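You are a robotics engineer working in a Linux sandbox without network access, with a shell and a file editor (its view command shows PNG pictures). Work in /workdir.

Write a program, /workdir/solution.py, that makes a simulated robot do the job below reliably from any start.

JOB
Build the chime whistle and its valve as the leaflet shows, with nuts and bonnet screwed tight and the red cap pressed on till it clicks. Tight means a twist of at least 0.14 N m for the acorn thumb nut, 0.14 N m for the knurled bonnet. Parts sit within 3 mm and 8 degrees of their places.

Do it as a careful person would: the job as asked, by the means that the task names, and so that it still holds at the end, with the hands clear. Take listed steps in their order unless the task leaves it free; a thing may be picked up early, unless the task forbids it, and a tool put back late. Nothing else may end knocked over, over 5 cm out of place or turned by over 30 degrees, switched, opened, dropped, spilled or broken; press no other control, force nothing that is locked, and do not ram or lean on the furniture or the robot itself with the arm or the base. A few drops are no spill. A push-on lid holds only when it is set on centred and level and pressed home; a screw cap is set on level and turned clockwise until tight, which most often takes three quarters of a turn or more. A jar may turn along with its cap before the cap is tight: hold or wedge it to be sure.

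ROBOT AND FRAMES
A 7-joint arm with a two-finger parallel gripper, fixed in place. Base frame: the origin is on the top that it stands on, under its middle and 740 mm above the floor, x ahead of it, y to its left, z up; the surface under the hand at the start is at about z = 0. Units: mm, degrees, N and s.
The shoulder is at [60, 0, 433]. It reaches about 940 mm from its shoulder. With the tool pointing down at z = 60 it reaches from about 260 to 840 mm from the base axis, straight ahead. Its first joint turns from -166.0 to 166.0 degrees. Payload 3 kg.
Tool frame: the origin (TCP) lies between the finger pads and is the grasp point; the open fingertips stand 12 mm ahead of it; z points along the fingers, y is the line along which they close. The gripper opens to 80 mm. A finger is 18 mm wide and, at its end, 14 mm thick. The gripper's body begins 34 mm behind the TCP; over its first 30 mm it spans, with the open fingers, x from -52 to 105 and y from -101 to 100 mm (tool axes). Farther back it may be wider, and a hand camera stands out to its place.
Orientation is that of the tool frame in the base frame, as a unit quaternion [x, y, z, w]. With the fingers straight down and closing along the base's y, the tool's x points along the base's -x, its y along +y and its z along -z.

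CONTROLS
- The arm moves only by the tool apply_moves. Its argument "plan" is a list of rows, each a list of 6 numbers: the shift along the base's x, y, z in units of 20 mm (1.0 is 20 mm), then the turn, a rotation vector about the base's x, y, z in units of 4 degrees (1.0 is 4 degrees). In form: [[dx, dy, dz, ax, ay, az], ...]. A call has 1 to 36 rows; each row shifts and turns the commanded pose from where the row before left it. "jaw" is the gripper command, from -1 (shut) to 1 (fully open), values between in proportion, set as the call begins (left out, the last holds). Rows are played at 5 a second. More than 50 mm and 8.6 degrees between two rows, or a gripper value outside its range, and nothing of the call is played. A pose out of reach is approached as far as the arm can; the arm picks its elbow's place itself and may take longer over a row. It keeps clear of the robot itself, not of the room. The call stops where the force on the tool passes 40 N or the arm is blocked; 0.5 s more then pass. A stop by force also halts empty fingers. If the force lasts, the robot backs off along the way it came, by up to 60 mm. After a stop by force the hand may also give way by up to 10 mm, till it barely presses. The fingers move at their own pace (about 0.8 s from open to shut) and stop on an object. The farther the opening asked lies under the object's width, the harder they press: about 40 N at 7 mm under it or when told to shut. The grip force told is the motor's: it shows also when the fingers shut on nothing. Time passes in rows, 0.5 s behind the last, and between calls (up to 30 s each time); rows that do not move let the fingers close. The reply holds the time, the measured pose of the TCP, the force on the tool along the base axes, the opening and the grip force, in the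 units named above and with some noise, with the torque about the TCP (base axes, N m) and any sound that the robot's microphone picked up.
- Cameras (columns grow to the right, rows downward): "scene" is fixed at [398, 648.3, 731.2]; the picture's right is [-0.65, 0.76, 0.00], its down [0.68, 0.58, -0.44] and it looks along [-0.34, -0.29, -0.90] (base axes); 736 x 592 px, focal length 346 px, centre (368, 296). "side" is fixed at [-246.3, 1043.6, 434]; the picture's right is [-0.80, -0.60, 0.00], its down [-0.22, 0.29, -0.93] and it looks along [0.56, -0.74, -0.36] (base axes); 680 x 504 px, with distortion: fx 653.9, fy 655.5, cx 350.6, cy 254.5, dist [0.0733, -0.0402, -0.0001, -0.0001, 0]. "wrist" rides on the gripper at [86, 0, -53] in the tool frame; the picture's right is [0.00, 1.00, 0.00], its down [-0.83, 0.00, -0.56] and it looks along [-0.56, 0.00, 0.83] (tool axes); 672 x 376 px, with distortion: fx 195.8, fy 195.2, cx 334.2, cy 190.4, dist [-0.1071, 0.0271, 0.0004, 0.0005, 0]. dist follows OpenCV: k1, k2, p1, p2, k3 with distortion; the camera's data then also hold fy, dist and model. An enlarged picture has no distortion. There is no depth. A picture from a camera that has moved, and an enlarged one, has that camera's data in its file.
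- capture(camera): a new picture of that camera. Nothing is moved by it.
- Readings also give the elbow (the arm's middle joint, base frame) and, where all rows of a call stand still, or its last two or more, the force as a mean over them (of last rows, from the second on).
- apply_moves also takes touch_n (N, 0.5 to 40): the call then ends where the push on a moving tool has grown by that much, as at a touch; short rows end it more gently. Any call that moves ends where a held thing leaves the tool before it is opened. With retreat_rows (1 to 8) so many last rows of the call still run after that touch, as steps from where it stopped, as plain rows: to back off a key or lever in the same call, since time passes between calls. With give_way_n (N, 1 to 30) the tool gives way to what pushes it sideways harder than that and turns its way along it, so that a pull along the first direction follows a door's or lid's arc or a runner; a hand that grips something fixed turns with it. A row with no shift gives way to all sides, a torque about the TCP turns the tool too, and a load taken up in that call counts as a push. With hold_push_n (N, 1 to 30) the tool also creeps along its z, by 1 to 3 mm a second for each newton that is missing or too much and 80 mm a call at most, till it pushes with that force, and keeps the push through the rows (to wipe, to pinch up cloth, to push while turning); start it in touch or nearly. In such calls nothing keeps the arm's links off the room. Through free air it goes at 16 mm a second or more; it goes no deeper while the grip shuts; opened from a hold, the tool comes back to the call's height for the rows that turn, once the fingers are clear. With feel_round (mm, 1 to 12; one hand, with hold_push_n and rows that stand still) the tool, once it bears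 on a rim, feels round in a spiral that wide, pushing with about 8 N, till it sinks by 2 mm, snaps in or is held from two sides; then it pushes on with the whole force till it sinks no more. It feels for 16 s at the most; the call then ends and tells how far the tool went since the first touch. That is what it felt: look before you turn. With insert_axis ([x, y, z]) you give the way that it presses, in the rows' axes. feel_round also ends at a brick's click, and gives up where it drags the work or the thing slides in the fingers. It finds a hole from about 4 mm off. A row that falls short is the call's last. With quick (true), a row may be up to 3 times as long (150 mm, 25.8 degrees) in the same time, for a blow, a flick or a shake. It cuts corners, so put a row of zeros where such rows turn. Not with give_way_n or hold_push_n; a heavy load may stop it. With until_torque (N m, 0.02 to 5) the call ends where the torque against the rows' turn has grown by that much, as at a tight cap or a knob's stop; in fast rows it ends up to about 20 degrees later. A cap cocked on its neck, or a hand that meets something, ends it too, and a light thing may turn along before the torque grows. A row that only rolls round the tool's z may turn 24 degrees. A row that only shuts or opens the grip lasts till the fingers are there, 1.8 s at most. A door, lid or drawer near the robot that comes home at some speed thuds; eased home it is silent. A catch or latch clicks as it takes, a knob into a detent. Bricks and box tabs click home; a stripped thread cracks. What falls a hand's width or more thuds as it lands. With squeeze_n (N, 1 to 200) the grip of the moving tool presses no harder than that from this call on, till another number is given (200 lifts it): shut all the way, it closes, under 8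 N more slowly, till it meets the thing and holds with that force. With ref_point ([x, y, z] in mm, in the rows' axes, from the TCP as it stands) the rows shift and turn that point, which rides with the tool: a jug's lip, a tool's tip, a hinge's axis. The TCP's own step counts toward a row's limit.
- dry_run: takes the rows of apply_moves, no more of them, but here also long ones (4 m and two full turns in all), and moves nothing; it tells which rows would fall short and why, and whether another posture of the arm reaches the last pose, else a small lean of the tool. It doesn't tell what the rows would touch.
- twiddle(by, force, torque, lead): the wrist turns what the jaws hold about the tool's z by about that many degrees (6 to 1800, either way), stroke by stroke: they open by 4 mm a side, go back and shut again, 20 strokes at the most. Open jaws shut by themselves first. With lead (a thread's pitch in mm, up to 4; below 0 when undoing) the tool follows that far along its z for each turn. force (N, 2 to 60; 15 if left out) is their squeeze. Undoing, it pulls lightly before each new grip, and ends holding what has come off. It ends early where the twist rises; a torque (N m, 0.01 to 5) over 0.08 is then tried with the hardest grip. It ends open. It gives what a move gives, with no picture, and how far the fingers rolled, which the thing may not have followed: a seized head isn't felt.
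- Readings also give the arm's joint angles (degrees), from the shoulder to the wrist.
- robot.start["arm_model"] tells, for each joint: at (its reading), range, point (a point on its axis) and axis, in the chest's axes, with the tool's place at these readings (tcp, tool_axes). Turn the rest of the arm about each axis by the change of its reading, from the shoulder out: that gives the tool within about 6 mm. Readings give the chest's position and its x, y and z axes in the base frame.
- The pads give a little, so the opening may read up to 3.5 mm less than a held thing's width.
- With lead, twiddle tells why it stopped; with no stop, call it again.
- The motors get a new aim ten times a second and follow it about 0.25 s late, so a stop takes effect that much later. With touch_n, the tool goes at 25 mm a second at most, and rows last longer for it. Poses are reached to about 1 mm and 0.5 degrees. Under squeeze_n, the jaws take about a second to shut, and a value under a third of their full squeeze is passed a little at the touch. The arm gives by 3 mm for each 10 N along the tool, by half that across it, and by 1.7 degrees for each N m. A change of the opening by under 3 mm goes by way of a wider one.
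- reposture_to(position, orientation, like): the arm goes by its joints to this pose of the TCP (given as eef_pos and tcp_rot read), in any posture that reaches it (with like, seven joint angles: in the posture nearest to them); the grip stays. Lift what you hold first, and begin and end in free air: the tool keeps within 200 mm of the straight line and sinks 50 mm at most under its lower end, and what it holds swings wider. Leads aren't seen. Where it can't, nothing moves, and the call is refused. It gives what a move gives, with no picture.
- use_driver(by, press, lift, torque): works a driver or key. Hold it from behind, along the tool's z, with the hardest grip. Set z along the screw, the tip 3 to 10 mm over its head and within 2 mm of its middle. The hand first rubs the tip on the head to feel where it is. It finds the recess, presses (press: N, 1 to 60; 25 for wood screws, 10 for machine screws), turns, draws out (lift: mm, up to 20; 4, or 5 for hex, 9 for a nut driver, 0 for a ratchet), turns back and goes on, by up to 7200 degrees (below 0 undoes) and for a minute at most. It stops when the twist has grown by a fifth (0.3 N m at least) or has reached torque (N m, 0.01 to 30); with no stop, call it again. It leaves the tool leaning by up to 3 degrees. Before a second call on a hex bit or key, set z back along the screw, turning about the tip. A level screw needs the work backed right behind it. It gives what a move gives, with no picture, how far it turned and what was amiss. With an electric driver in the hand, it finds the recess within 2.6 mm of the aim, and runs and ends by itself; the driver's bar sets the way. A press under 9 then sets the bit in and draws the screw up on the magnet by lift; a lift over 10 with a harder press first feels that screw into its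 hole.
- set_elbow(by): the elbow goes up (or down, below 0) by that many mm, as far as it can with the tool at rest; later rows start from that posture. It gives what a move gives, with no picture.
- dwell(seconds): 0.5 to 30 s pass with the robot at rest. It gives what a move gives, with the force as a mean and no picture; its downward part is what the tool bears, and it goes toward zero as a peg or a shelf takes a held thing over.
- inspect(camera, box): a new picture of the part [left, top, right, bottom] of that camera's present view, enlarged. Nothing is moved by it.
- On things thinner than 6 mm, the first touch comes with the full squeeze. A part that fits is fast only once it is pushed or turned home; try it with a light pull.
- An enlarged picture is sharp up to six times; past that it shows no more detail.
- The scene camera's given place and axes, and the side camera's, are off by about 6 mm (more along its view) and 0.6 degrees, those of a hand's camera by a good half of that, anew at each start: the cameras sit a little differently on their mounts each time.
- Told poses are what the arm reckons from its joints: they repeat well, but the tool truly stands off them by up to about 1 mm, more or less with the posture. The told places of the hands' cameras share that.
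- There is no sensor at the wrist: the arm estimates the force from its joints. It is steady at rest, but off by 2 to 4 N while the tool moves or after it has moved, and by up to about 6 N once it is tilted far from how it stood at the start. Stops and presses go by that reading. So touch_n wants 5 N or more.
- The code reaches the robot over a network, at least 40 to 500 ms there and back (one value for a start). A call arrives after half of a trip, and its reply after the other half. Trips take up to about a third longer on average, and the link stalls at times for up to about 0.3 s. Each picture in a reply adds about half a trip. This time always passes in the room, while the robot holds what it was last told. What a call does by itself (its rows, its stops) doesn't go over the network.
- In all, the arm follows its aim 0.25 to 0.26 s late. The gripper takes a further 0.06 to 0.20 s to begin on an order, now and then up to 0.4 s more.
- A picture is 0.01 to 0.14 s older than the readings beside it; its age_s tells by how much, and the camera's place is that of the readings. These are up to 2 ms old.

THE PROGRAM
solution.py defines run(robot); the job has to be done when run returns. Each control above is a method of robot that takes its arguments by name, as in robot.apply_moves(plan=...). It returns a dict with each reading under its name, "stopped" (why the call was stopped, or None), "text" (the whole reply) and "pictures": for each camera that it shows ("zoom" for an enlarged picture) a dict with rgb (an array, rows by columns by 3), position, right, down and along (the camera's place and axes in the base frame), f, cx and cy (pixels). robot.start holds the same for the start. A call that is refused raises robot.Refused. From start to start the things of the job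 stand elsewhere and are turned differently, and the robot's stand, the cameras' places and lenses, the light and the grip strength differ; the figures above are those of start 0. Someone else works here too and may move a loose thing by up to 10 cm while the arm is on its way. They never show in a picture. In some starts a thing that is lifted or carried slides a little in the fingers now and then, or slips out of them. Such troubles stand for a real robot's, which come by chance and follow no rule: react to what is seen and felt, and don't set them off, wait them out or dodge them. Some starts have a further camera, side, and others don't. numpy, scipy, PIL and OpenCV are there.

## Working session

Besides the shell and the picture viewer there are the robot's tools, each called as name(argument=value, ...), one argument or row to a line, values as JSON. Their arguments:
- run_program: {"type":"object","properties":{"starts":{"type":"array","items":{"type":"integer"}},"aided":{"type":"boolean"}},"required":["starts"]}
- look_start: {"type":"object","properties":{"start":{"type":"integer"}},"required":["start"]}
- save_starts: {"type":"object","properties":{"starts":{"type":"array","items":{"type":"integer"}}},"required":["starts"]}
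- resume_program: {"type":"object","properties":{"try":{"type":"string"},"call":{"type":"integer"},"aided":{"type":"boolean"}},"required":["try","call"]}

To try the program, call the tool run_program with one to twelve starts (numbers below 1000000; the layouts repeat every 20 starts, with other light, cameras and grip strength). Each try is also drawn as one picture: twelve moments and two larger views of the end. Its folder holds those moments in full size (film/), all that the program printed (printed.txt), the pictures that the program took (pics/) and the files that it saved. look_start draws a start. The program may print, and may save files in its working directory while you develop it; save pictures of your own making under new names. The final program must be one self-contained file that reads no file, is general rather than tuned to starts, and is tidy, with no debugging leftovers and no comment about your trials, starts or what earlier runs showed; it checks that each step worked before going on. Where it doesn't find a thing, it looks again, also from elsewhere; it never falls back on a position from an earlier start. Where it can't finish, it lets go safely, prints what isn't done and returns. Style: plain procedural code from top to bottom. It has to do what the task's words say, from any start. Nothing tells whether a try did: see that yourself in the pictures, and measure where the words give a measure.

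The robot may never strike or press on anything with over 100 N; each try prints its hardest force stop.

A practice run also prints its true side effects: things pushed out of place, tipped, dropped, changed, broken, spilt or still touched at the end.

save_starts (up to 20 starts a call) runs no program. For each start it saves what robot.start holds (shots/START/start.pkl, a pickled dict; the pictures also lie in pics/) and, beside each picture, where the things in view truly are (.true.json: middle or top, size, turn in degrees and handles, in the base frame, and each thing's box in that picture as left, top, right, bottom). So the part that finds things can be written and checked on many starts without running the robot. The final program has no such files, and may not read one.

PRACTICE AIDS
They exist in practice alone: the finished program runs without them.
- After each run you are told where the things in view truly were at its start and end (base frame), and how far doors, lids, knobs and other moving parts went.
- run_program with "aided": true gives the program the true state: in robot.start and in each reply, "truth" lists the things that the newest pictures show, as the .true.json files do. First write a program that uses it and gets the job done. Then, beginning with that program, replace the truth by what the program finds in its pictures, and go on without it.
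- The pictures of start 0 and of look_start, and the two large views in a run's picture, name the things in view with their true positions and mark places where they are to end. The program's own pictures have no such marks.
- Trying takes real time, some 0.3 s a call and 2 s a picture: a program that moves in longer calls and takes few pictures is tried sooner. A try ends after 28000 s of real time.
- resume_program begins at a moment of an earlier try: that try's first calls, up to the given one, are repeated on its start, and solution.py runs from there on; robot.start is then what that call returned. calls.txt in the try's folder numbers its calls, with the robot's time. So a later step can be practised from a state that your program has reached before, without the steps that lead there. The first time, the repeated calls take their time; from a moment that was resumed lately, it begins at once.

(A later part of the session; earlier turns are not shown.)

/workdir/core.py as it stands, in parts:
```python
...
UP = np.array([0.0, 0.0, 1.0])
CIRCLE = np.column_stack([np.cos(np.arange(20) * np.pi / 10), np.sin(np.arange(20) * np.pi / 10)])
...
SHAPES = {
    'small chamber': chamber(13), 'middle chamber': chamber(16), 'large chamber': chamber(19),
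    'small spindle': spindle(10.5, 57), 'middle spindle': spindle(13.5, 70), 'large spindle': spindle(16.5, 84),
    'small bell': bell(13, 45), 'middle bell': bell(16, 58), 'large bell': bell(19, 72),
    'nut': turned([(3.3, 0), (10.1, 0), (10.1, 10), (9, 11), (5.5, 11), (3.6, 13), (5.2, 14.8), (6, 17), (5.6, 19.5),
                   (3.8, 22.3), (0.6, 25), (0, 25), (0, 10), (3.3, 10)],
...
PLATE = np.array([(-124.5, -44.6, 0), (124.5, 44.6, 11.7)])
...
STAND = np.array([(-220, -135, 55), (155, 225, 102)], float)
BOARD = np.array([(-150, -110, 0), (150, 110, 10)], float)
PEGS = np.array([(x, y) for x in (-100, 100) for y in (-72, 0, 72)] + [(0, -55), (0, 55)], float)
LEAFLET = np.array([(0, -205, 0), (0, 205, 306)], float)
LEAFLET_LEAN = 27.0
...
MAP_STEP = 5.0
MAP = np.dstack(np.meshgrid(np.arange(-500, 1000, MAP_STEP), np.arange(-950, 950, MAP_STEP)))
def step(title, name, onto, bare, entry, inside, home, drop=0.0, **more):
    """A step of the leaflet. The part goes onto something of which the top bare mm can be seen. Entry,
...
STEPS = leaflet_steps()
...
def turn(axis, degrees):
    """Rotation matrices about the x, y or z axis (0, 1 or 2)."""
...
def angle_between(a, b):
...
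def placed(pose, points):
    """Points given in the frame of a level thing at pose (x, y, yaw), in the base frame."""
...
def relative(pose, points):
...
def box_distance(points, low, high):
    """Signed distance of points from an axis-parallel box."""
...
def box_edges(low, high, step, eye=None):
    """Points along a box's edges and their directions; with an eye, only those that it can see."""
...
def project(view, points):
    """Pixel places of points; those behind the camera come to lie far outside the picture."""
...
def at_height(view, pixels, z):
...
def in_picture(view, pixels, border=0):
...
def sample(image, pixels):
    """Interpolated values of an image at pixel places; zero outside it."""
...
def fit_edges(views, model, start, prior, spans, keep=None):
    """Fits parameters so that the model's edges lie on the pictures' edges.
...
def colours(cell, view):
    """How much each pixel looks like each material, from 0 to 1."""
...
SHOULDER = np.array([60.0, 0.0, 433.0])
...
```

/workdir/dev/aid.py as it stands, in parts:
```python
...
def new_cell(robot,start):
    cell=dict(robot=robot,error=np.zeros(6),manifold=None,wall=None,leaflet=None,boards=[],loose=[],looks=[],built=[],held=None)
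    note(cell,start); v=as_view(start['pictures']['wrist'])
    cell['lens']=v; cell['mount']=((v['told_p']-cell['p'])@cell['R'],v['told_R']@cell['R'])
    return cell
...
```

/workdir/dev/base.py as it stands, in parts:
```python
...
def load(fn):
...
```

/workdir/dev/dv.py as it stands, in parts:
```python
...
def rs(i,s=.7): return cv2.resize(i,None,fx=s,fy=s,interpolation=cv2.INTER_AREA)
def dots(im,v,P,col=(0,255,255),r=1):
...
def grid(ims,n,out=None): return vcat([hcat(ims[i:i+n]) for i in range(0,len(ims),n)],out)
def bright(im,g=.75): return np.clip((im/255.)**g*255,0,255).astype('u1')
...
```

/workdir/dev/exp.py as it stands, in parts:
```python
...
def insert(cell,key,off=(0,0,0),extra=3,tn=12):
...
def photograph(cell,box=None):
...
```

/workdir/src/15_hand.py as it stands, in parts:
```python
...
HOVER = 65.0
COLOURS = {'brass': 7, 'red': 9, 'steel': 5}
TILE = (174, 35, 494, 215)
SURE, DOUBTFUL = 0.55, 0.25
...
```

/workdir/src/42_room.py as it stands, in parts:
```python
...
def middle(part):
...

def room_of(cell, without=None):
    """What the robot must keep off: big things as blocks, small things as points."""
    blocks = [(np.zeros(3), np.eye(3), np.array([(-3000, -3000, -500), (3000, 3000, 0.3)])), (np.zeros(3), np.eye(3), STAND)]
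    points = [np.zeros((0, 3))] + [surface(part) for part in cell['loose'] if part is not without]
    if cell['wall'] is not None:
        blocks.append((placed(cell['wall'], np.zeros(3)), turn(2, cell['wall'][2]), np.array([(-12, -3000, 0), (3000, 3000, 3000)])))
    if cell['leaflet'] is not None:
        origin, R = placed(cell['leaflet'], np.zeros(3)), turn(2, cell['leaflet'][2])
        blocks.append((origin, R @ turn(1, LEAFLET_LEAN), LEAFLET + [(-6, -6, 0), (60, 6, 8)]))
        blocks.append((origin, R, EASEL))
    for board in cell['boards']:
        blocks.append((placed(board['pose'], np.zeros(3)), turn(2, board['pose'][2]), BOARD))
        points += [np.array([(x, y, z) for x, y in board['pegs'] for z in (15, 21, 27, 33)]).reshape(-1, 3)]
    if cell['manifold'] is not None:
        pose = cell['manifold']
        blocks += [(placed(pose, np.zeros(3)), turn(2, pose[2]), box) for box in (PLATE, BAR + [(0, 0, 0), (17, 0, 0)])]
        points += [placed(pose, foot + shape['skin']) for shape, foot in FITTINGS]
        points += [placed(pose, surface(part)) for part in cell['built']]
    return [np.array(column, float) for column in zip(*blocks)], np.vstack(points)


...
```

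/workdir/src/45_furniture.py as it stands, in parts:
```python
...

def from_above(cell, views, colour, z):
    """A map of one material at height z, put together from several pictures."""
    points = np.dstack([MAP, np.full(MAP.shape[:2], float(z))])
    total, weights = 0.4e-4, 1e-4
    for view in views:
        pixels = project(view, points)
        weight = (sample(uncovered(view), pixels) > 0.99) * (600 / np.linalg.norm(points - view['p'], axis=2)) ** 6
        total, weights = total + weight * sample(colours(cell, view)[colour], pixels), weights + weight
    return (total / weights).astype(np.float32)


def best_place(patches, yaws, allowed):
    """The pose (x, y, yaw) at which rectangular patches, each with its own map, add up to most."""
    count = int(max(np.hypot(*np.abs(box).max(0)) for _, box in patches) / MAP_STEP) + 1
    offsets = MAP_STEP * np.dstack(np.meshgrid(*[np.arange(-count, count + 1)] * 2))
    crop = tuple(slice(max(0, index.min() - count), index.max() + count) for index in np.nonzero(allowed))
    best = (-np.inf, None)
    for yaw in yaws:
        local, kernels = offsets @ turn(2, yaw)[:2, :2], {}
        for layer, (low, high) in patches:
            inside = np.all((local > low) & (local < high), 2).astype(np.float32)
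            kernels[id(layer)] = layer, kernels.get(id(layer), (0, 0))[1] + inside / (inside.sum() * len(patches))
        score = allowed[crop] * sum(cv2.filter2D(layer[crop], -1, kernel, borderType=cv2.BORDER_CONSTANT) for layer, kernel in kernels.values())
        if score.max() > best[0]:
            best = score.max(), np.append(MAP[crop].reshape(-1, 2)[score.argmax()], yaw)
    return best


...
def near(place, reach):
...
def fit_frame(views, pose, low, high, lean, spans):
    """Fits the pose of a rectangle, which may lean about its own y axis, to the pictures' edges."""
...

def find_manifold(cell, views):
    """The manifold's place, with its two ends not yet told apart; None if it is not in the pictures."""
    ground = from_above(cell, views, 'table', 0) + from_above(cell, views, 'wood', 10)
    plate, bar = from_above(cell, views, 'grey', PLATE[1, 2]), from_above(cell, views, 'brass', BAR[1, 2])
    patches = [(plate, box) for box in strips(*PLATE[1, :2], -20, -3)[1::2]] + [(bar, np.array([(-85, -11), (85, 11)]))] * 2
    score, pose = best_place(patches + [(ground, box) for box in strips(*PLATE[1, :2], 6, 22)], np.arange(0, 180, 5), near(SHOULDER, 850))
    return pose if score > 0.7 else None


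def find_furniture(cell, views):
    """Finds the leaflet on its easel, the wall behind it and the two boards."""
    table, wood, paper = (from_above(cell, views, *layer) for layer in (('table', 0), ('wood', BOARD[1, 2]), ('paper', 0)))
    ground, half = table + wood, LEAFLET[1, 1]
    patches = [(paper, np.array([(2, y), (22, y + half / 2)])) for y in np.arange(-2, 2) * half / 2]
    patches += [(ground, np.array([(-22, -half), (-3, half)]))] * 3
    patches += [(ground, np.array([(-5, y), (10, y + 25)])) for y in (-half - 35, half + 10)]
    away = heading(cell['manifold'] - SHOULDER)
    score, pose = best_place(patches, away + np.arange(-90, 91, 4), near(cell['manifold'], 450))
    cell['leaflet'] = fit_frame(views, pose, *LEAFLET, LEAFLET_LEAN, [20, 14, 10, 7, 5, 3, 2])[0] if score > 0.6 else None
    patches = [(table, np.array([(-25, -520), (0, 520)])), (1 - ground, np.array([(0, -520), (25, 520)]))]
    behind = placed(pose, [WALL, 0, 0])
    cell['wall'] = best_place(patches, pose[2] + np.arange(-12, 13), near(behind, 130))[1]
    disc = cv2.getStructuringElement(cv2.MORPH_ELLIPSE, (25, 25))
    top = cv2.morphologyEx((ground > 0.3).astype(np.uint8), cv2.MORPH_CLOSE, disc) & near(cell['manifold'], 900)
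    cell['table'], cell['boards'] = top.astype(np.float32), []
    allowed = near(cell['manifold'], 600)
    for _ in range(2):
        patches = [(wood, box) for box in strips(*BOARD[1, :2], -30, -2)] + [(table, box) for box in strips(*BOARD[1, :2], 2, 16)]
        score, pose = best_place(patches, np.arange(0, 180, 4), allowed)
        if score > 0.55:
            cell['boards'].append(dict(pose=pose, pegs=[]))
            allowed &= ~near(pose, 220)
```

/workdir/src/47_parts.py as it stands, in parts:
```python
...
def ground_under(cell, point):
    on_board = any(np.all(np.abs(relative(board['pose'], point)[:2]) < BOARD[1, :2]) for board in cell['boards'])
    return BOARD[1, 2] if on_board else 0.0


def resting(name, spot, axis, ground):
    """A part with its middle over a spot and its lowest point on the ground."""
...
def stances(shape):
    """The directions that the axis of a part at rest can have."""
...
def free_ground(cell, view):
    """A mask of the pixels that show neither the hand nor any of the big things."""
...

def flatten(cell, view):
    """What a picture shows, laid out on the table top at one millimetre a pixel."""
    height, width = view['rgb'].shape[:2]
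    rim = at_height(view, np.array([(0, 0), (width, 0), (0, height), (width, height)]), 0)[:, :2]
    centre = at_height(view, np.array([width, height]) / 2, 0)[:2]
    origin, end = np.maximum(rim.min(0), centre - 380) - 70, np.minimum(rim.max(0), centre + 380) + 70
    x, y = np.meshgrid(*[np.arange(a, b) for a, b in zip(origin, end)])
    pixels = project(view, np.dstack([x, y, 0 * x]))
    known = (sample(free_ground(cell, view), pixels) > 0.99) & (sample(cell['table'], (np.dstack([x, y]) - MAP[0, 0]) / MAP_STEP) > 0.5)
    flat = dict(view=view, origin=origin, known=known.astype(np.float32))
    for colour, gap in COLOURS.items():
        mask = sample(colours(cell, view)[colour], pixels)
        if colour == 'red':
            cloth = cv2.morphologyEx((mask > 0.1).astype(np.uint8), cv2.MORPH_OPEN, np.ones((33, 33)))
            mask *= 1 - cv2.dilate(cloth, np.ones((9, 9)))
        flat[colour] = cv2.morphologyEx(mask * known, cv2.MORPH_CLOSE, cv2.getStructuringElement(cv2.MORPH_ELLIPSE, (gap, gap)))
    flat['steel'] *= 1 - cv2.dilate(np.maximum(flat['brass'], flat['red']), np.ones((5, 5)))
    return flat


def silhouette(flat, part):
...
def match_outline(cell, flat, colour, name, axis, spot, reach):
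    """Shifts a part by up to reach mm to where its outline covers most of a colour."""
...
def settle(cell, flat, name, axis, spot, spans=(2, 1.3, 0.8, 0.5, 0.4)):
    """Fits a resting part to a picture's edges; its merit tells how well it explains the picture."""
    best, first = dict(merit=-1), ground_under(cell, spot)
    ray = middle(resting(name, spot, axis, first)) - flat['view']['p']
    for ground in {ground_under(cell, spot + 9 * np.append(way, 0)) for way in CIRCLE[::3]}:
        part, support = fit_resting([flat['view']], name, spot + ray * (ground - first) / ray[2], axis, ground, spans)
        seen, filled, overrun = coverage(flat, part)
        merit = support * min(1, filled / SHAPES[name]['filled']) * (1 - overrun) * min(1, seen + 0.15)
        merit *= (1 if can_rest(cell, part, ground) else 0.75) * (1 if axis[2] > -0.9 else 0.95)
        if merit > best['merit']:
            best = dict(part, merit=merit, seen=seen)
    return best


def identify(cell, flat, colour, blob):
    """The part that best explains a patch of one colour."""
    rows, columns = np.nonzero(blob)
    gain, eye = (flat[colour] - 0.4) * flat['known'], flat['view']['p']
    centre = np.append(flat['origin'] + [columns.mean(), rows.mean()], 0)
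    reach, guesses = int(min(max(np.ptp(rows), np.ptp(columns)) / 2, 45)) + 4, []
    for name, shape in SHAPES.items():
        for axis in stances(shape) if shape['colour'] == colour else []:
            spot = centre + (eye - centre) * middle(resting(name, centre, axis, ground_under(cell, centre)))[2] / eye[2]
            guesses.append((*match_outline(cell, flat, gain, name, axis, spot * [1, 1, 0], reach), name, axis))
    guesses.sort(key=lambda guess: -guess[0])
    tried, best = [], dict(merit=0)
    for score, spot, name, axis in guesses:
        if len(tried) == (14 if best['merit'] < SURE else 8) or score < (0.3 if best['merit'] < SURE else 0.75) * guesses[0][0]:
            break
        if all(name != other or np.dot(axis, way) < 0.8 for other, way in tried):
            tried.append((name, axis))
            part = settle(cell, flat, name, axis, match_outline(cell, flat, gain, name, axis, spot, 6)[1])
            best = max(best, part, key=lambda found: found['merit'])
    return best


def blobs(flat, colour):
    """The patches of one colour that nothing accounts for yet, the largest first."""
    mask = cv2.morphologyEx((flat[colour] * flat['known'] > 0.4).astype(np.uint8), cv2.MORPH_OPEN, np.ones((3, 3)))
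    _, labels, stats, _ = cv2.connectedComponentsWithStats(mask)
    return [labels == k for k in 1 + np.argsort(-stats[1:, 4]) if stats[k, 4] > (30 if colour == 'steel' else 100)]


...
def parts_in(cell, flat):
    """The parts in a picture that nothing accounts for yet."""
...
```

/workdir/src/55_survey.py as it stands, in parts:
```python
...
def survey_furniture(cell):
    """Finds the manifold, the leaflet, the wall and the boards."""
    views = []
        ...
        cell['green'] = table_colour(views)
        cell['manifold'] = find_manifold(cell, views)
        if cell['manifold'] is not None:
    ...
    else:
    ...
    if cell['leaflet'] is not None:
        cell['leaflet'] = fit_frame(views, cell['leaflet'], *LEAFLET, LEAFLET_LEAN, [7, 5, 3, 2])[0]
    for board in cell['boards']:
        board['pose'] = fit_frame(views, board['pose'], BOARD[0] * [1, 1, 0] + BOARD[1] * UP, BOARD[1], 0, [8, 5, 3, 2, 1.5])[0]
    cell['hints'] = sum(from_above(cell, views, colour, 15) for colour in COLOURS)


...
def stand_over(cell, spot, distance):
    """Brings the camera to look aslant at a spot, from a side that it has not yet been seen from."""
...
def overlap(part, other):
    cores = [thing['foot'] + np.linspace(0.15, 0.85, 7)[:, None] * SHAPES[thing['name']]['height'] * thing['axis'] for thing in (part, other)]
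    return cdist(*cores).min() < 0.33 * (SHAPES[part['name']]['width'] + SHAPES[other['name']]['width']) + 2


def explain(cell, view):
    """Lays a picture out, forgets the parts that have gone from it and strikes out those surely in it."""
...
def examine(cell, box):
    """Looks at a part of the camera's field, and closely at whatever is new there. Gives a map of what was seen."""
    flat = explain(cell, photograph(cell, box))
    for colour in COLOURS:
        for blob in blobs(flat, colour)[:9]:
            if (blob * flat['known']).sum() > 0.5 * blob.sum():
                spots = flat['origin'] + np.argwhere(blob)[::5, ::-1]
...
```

```bash
cd /workdir && cat > dev/ed.py <<'E'
def sub(f,a,b,n=1):
    f='/workdir/src/'+f if not f.startswith('/') else f
    t=open(f).read();assert a in t,(f,a);open(f,'w').write(t.replace(a,b) if n==0 else t.replace(a,b,n))
def func(f,name,new):
    """replace top-level function"""
    import re
    f='/workdir/src/'+f;t=open(f).read()
    m=re.search(r'^def '+name+r'\(.*?(?=^\S|\Z)',t,re.S|re.M);assert m,name
    rest=t[m.end():]
    open(f,'w').write(t[:m.start()]+(new.strip('\n')+'\n' if new else '')+('\n\n' if rest and new else '')+rest)
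E
python3 - <<'E'
import sys;sys.path.insert(0,'dev')
from ed import *
sub('15_hand.py',"COLOURS = {'brass': 7, 'red': 9, 'steel': 5}","COLOURS = {'brass': (7, 61), 'red': (7, 33), 'steel': (3, 23)}  # the least and the greatest width of a part's patch")
sub('42_room.py',"points += [np.array([(x, y, z) for x, y in board['pegs'] for z in (15, 21, 27, 33)]).reshape(-1, 3)]",
 "points += [placed(board['pose'], [(x + dx, y + dy, z) for x, y in PEGS for dx, dy in 4 * CIRCLE[::5] for z in (16, 23, 30)])] * pegs")
sub('42_room.py',"def room_of(cell, without=None):","def room_of(cell, without=None, pegs=True):")
sub('45_furniture.py',"cell['boards'].append(dict(pose=pose, pegs=[]))","cell['boards'].append(pose)")
for f in ('42_room.py','47_parts.py'): sub(f,"board['pose']","board",0)
sub('45_furniture.py',"""    top = cv2.morphologyEx((ground > 0.3).astype(np.uint8), cv2.MORPH_CLOSE, disc) & near(cell['manifold'], 900)
    cell['table'], cell['boards'] = top.astype(np.float32), []
""","""    top = cv2.morphologyEx((ground > 0.3).astype(np.uint8), cv2.MORPH_CLOSE, disc) & near(cell['manifold'], 900)
    level = np.dstack([MAP, np.zeros(MAP.shape[:2])])
    sheet = relative(pose, level)
    top &= (relative(cell['wall'], level)[..., 0] < 0) & ((sheet[..., 0] < 10) | (np.abs(sheet[..., 1]) > half))
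    cell['table'], cell['boards'] = (top & (box_distance(MAP, *STAND[:, :2]) > -40)).astype(np.float32), []
""")
sub('45_furniture.py',"def find_manifold(cell, views):","def find_manifold(cell, views, allowed, least):")
sub('45_furniture.py',"near(SHOULDER, 850))\n    return pose if score > 0.7 else None","allowed)\n    return pose if score > least else None")
sub('45_furniture.py',"def find_manifold(",'''def fit_board(views, pose, spans):
    def model(view, values):
        points, tangents = box_edges(*BOARD, 8, relative(values, view['p']))
        return placed(values, points), tangents @ turn(2, values[2]).T, lambda other: project(view, placed(other, points))
    return fit_edges(views, model, pose, [6, 6, 2], spans)[0]


def find_manifold(''')
func('45_furniture.py','fit_frame','''
def fit_leaflet(views, pose, spans):
    points, tangents = (column @ turn(1, LEAFLET_LEAN).T for column in box_edges(*LEAFLET, 8))

    def model(view, values):
        return placed(values, points), tangents @ turn(2, values[2]).T, lambda other: project(view, placed(other, points))
    return fit_edges(views, model, pose, [10, 10, 3], spans)[0]
''')
sub('45_furniture.py',"fit_frame(views, pose, *LEAFLET, LEAFLET_LEAN, [20, 14, 10, 7, 5, 3, 2])[0]","fit_leaflet(views, pose, [20, 14, 10, 7, 5, 3, 2])")
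func('47_parts.py','flatten','''
def flatten(cell, view):
    """What a picture shows, laid out on the table top at one millimetre a pixel."""
    height, width = view['rgb'].shape[:2]
    rim = at_height(view, np.array([(0, 0), (width, 0), (0, height), (width, height)]), 0)[:, :2]
    centre = at_height(view, np.array([width, height]) / 2, 0)[:2]
    origin, end = np.maximum(rim.min(0), centre - 380) - 70, np.minimum(rim.max(0), centre + 380) + 70
    x, y = np.meshgrid(*[np.arange(a, b) for a, b in zip(origin, end)])
    pixels = project(view, np.dstack([x, y, 0 * x]))
    known = (sample(free_ground(cell, view), pixels) > 0.99) & (sample(cell['table'], (np.dstack([x, y]) - MAP[0, 0]) / MAP_STEP) > 0.5)
    flat = dict(view=view, origin=origin, known=known.astype(np.float32))
    for colour, (least, most) in COLOURS.items():
        mask = sample(colours(cell, view)[colour], pixels)
        stretch = (mask > 0.2) | (colour != 'brass') & ~in_picture(view, pixels, 1)
        expanse = cv2.morphologyEx(stretch.astype(np.uint8), cv2.MORPH_OPEN, disc(most))
        mask *= 1 - cv2.dilate(expanse * in_picture(view, pixels, 1), disc(9))
        flat[colour] = cv2.morphologyEx(mask * known, cv2.MORPH_CLOSE, disc(least + 2))
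    flat['steel'] *= 1 - cv2.dilate(np.maximum(flat['brass'], flat['red']), disc(5))
    return flat
''')
sub('45_furniture.py',"    disc = cv2.getStructuringElement(cv2.MORPH_ELLIPSE, (25, 25))\n","")
sub('45_furniture.py',"cv2.MORPH_CLOSE, disc)","cv2.MORPH_CLOSE, disc(25))")
sub('45_furniture.py',"def from_above(",'''def disc(size):
    return cv2.getStructuringElement(cv2.MORPH_ELLIPSE, (size, size))


def from_above(''')
sub('47_parts.py',"(1 if axis[2] > -0.9 else 0.95)","(1 if axis[2] > 0.99 else 0.92)")
func('47_parts.py','identify','''
def identify(cell, flat, colour, blob):
    """The part that best explains a patch of one colour."""
    rows, columns = np.nonzero(blob)
    gains, eye = {}, flat['view']['p']
    centre = np.append(flat['origin'] + [columns.mean(), rows.mean()], 0)
    reach, guesses = int(min(max(np.ptp(rows), np.ptp(columns)) / 2, 45)) + 6, []
    for name, shape in SHAPES.items():
        if shape['colour'] == colour:
            gains[name] = (flat[colour] - 0.45 * shape['filled']) * flat['known']
            for axis in stances(shape):
                spot = centre + (eye - centre) * middle(resting(name, centre, axis, ground_under(cell, centre)))[2] / eye[2]
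                score, spot = match_outline(cell, flat, gains[name], name, axis, spot * [1, 1, 0], reach)
                guesses.append((score * (1.1 if axis[2] > 0.99 else 1), spot, name, axis))
    guesses.sort(key=lambda guess: -guess[0])
    tried, best = [], dict(merit=0)
    for score, spot, name, axis in guesses:
        sure = best['merit'] > SURE + 0.1
        if len(tried) >= (8 if sure else 14) or score < (0.7 if sure else 0.3) * guesses[0][0]:
            break
        if all(name != other or np.dot(axis, way) < 0.8 for other, way in tried):
            tried.append((name, axis))
            part = settle(cell, flat, name, axis, match_outline(cell, flat, gains[name], name, axis, spot, 6)[1])
            best = max(best, part, key=lambda found: found['merit'])
    return best
''')
sub('47_parts.py',"cv2.MORPH_OPEN, np.ones((3, 3)))","cv2.MORPH_OPEN, disc(COLOURS[colour][0]))")
sub('55_survey.py',"find_manifold(cell, views)","find_manifold(cell, views, near(SHOULDER, 850), 0.7)")
sub('55_survey.py',"""fit_frame(views, cell['leaflet'], *LEAFLET, LEAFLET_LEAN, [7, 5, 3, 2])[0]
    for board in cell['boards']:
        board['pose'] = fit_frame(views, board['pose'], BOARD[0] * [1, 1, 0] + BOARD[1] * UP, BOARD[1], 0, [8, 5, 3, 2, 1.5])[0]
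    cell['hints'] = sum(from_above(cell, views, colour, 15) for colour in COLOURS)
""","""fit_leaflet(views, cell['leaflet'], [7, 5, 3, 2])
    cell['boards'] = [fit_board(views, board, [8, 5, 3, 2, 1.5]) for board in cell['boards']]
    return views


def specks(cell, views):
    \"\"\"A map of where wide pictures show small things of the parts' colours.\"\"\"
    tint = np.minimum(sum(from_above(cell, views, colour, 15) for colour in COLOURS), 1)
    beside = box_distance(relative(cell['manifold'], np.dstack([MAP, np.zeros(MAP.shape[:2])])), *PLATE) > 12
    return (0.02 + cv2.morphologyEx(tint, cv2.MORPH_TOPHAT, disc(13)) * cv2.erode(cell['table'], disc(7))) * beside
""")
sub('55_survey.py',"(SHAPES[part['name']]['width'] + SHAPES[other['name']]['width'])","sum(SHAPES[thing['name']]['grips'][0][1] for thing in (part, other))")
func('55_survey.py','doubts','''
def missing(cell, names):
    """Whether any part of these names is still to be found. Where one is, doubles become doubtful."""
    known = [part['name'] for part in cell['built'] + [part for part in cell['loose'] if part['merit'] > SURE]]
    spare = {name: known.count(name) - sum(step['name'] == name for step in STEPS) for name in SHAPES}
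    if all(spare[name] >= 0 for name in names):
        return False
    for part in cell['loose']:
        if spare[part['name']] > 0:
            part['merit'] = min(part['merit'], SURE)
    return True
''')
func('55_survey.py','search','''
def search(cell, names, interest, looks):
    """Looks over the table, where it is of most interest first, until the named parts are accounted for."""
    table = cell['table'] * near(SHOULDER, 900) * ~near(SHOULDER, 110)
    interest, first = interest * table, len(cell['looks'])
    for _ in range(looks):
        if not missing(cell, names):
            return
        worth = cv2.GaussianBlur(interest, (0, 0), 80 / MAP_STEP) * table
        doubt = 0.6 * worth.max()
        for part in cell['loose']:
            tries = sum(np.linalg.norm(spot - part['foot']) < 60 for spot, _ in cell['looks'][first:])
            worth += (SURE - 0.2 < part['merit'] <= SURE) * doubt * 0.4 ** tries * near(part['foot'], 8)
        spot = np.append(MAP.reshape(-1, 2)[worth.argmax()], 15)
        seen = examine(cell, TILE) if stand_over(cell, spot, 350) else 0
        interest = interest * (1 - 0.9 * seen) * (1 - 0.5 * near(spot, 100))
''')
sub('55_survey.py',"""    flat = explain(cell, photograph(cell, box))
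""","""    flat = explain(cell, photograph(cell, box))
    cell['boards'] = [fit_board([flat['view']], board, [4, 3, 2, 1.5, 1]) if np.linalg.norm((board - flat['view']['p'])[:2]) < 260 else board
                      for board in cell['boards']]
""")
sub('/workdir/dev/aid.py',"built=[],held=None)","built=[],held=None,tried=[],lost=None)")
E
sh build.sh; cat > dev/c7.py <<'E'
from exp import *
ims=[]
for s,ks in ((13,(7,12,16,17,21,22,25)),(16,(7,13,17,11)),(18,(7,9,10,12)),(11,(7,12))):
    d=pickle.load(open(f'runs/019_start{s}/all.pkl','rb'));cell=d['cell'];V=d['views'];cell['loose']=[]
    find_furniture(cell,V[:3]);cell['boards'] = [fit_board(V[:3], board, [8, 5, 3, 2, 1.5]) for board in cell['boards']]
    h=specks(cell,V[:3]);ims.append(rs((np.dstack([h,cell['table']*.3,h])*255).clip(0,255).astype('u1')[::-1],.7))
    for k in ks:
        v=V[k];f=flatten(cell,v);t=time.time()
        if v['f'][0]<500:
            print(s,k,[(c,len(blobs(f,c))) for c in COLOURS],[(fit_board([v],b,[4,3,2,1.5,1])-b) for b in cell['boards']])
            m=np.dstack([f['brass'],f['known']*.3+f['red']*.7,f['steel']]);ims.append(rs((m*255).clip(0,255).astype('u1'),266/max(m.shape[:2])))
        else: print(s,k,[(p['name'],round(angle_between(p['axis'],UP)),round(p['merit'],2),round(p['seen'],2)) for p in parts_in(cell,f)],round(time.time()-t,1))
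grid(ims,6,'pics/c2.png')
E
python3 dev/c7.py
```

```text
13 7 [('brass', 1), ('red', 0), ('steel', 0)] [array([0., 0., 0.]), array([ 7.56, -4.34,  0.38])]
13 12 [('brass', 2), ('red', 1), ('steel', 3)] [array([0., 0., 0.]), array([ 7.05, -3.55,  0.26])]
13 16 [('bonnet', 90, np.float64(0.48), np.float32(0.56)), ('nut', 117, np.float64(0.76), np.float32(0.95)), ('spring', 0, np.float64(0.75), np.float32(1.0))] 1.1
13 17 [('plunger', 0, np.float64(0.41), np.float32(1.0))] 0.2
13 21 [('bonnet', 90, np.float64(0.44), np.float32(0.6)), ('nut', 119, np.float64(0.71), np.float32(1.0))] 1.0
13 22 [('plunger', 0, np.float64(0.71), np.float32(0.84))] 0.1
13 25 [('brass', 3), ('red', 0), ('steel', 0)] [array([0., 0., 0.]), array([ 7.49, -3.33,  0.37])]
16 7 [('brass', 3), ('red', 0), ('steel', 1)] [array([ 4.91, -0.02,  0.  ]), array([-2.48,  2.3 ,  0.17])]
16 13 [('brass', 4), ('red', 0), ('steel', 2)] [array([ 3.65, -0.91,  0.04]), array([-2.69,  2.73,  0.1 ])]
16 17 [('nut', 0, np.float64(0.75), np.float32(1.0)), ('spring', 0, np.float64(0.77), np.float32(1.0)), ('plunger', 97, np.float64(0.31), np.float32(1.0))] 0.7
16 11 [] 0.0
18 7 [('brass', 3), ('red', 0), ('steel', 1)] [array([ 3.36, -1.71, -0.02]), array([3.79, 2.28, 0.33])]
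18 9 [('large chamber', 46, np.float64(0.54), np.float32(1.0)), ('nut', 117, np.float64(0.27), np.float32(0.27))] 1.0
18 10 [('spring', 0, np.float64(0.79), np.float32(1.0))] 0.1
18 12 [('brass', 6), ('red', 1), ('steel', 1)] [array([ 3.21, -2.51,  0.19]), array([4.43, 1.85, 0.28])]
11 7 [('brass', 4), ('red', 0), ('steel', 0)] [array([-3.4 , -4.22, -0.74]), array([ 3.62, -4.21,  0.04])]
11 12 [] 0.0
```

View /workdir/pics/c2.png

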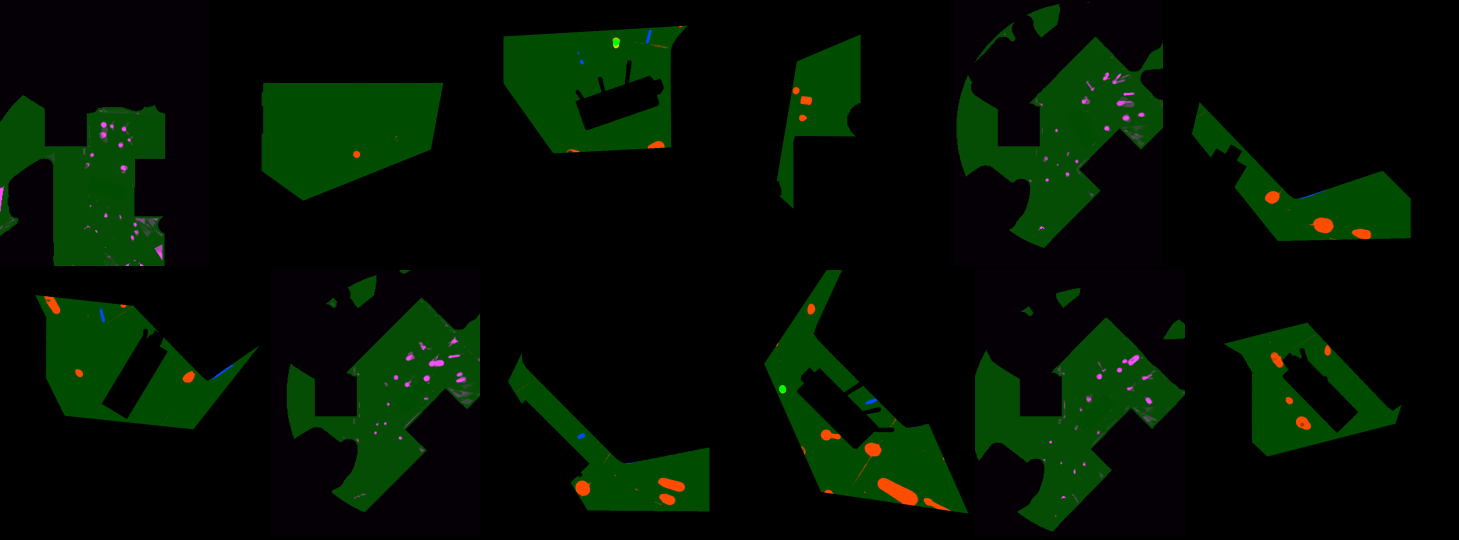

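```bash
cd /workdir && cat > dev/c7.py <<'E'
from exp import *
ims=[]
for s,ks in ((13,(0,2,7,12,16)),(18,(1,7,12,9))):
    d=pickle.load(open(f'runs/019_start{s}/all.pkl','rb'));cell=d['cell'];V=d['views'];cell['loose']=[];old=[b['pose'] for b in cell['boards']]
    find_furniture(cell,V[:3]);print(cell['boards']);cell['boards'] = [fit_board(V[:3], board, [8, 5, 3, 2, 1.5]) for board in cell['boards']];print(old,cell['boards'])
    for k in ks:
        v=V[k];im=bright(v['rgb']).copy()
        for b in cell['boards']:
            dots(im,v,placed(b,box_edges(*BOARD,12,relative(b,v['p']))[0]))
            b=fit_board([v],b,[4,3,2,1.5,1]);dots(im,v,placed(b,box_edges(*BOARD,12,relative(b,v['p']))[0]),(255,0,255))
        ims.append(rs(im,600/max(im.shape[:2])))
grid(ims,3,'pics/c2.png')
E
python3 dev/c7.py
```

```text
[array([ 315., -110.,  168.]), array([ 295., -710.,    8.])]
[array([ 320.97, -108.77,  168.25]), array([ 305.01, -714.06,    8.54])] [array([ 317.4 , -109.69,  167.7 ]), array([ 296.62, -713.87,    8.28])]
[array([ 300., -145.,  148.]), array([710., 260., 124.])]
[array([ 302.06, -147.29,  146.93]), array([710.15, 258.85, 122.79])] [array([ 300.28, -146.14,  146.72]), array([709.55, 258.92, 122.78])]
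```

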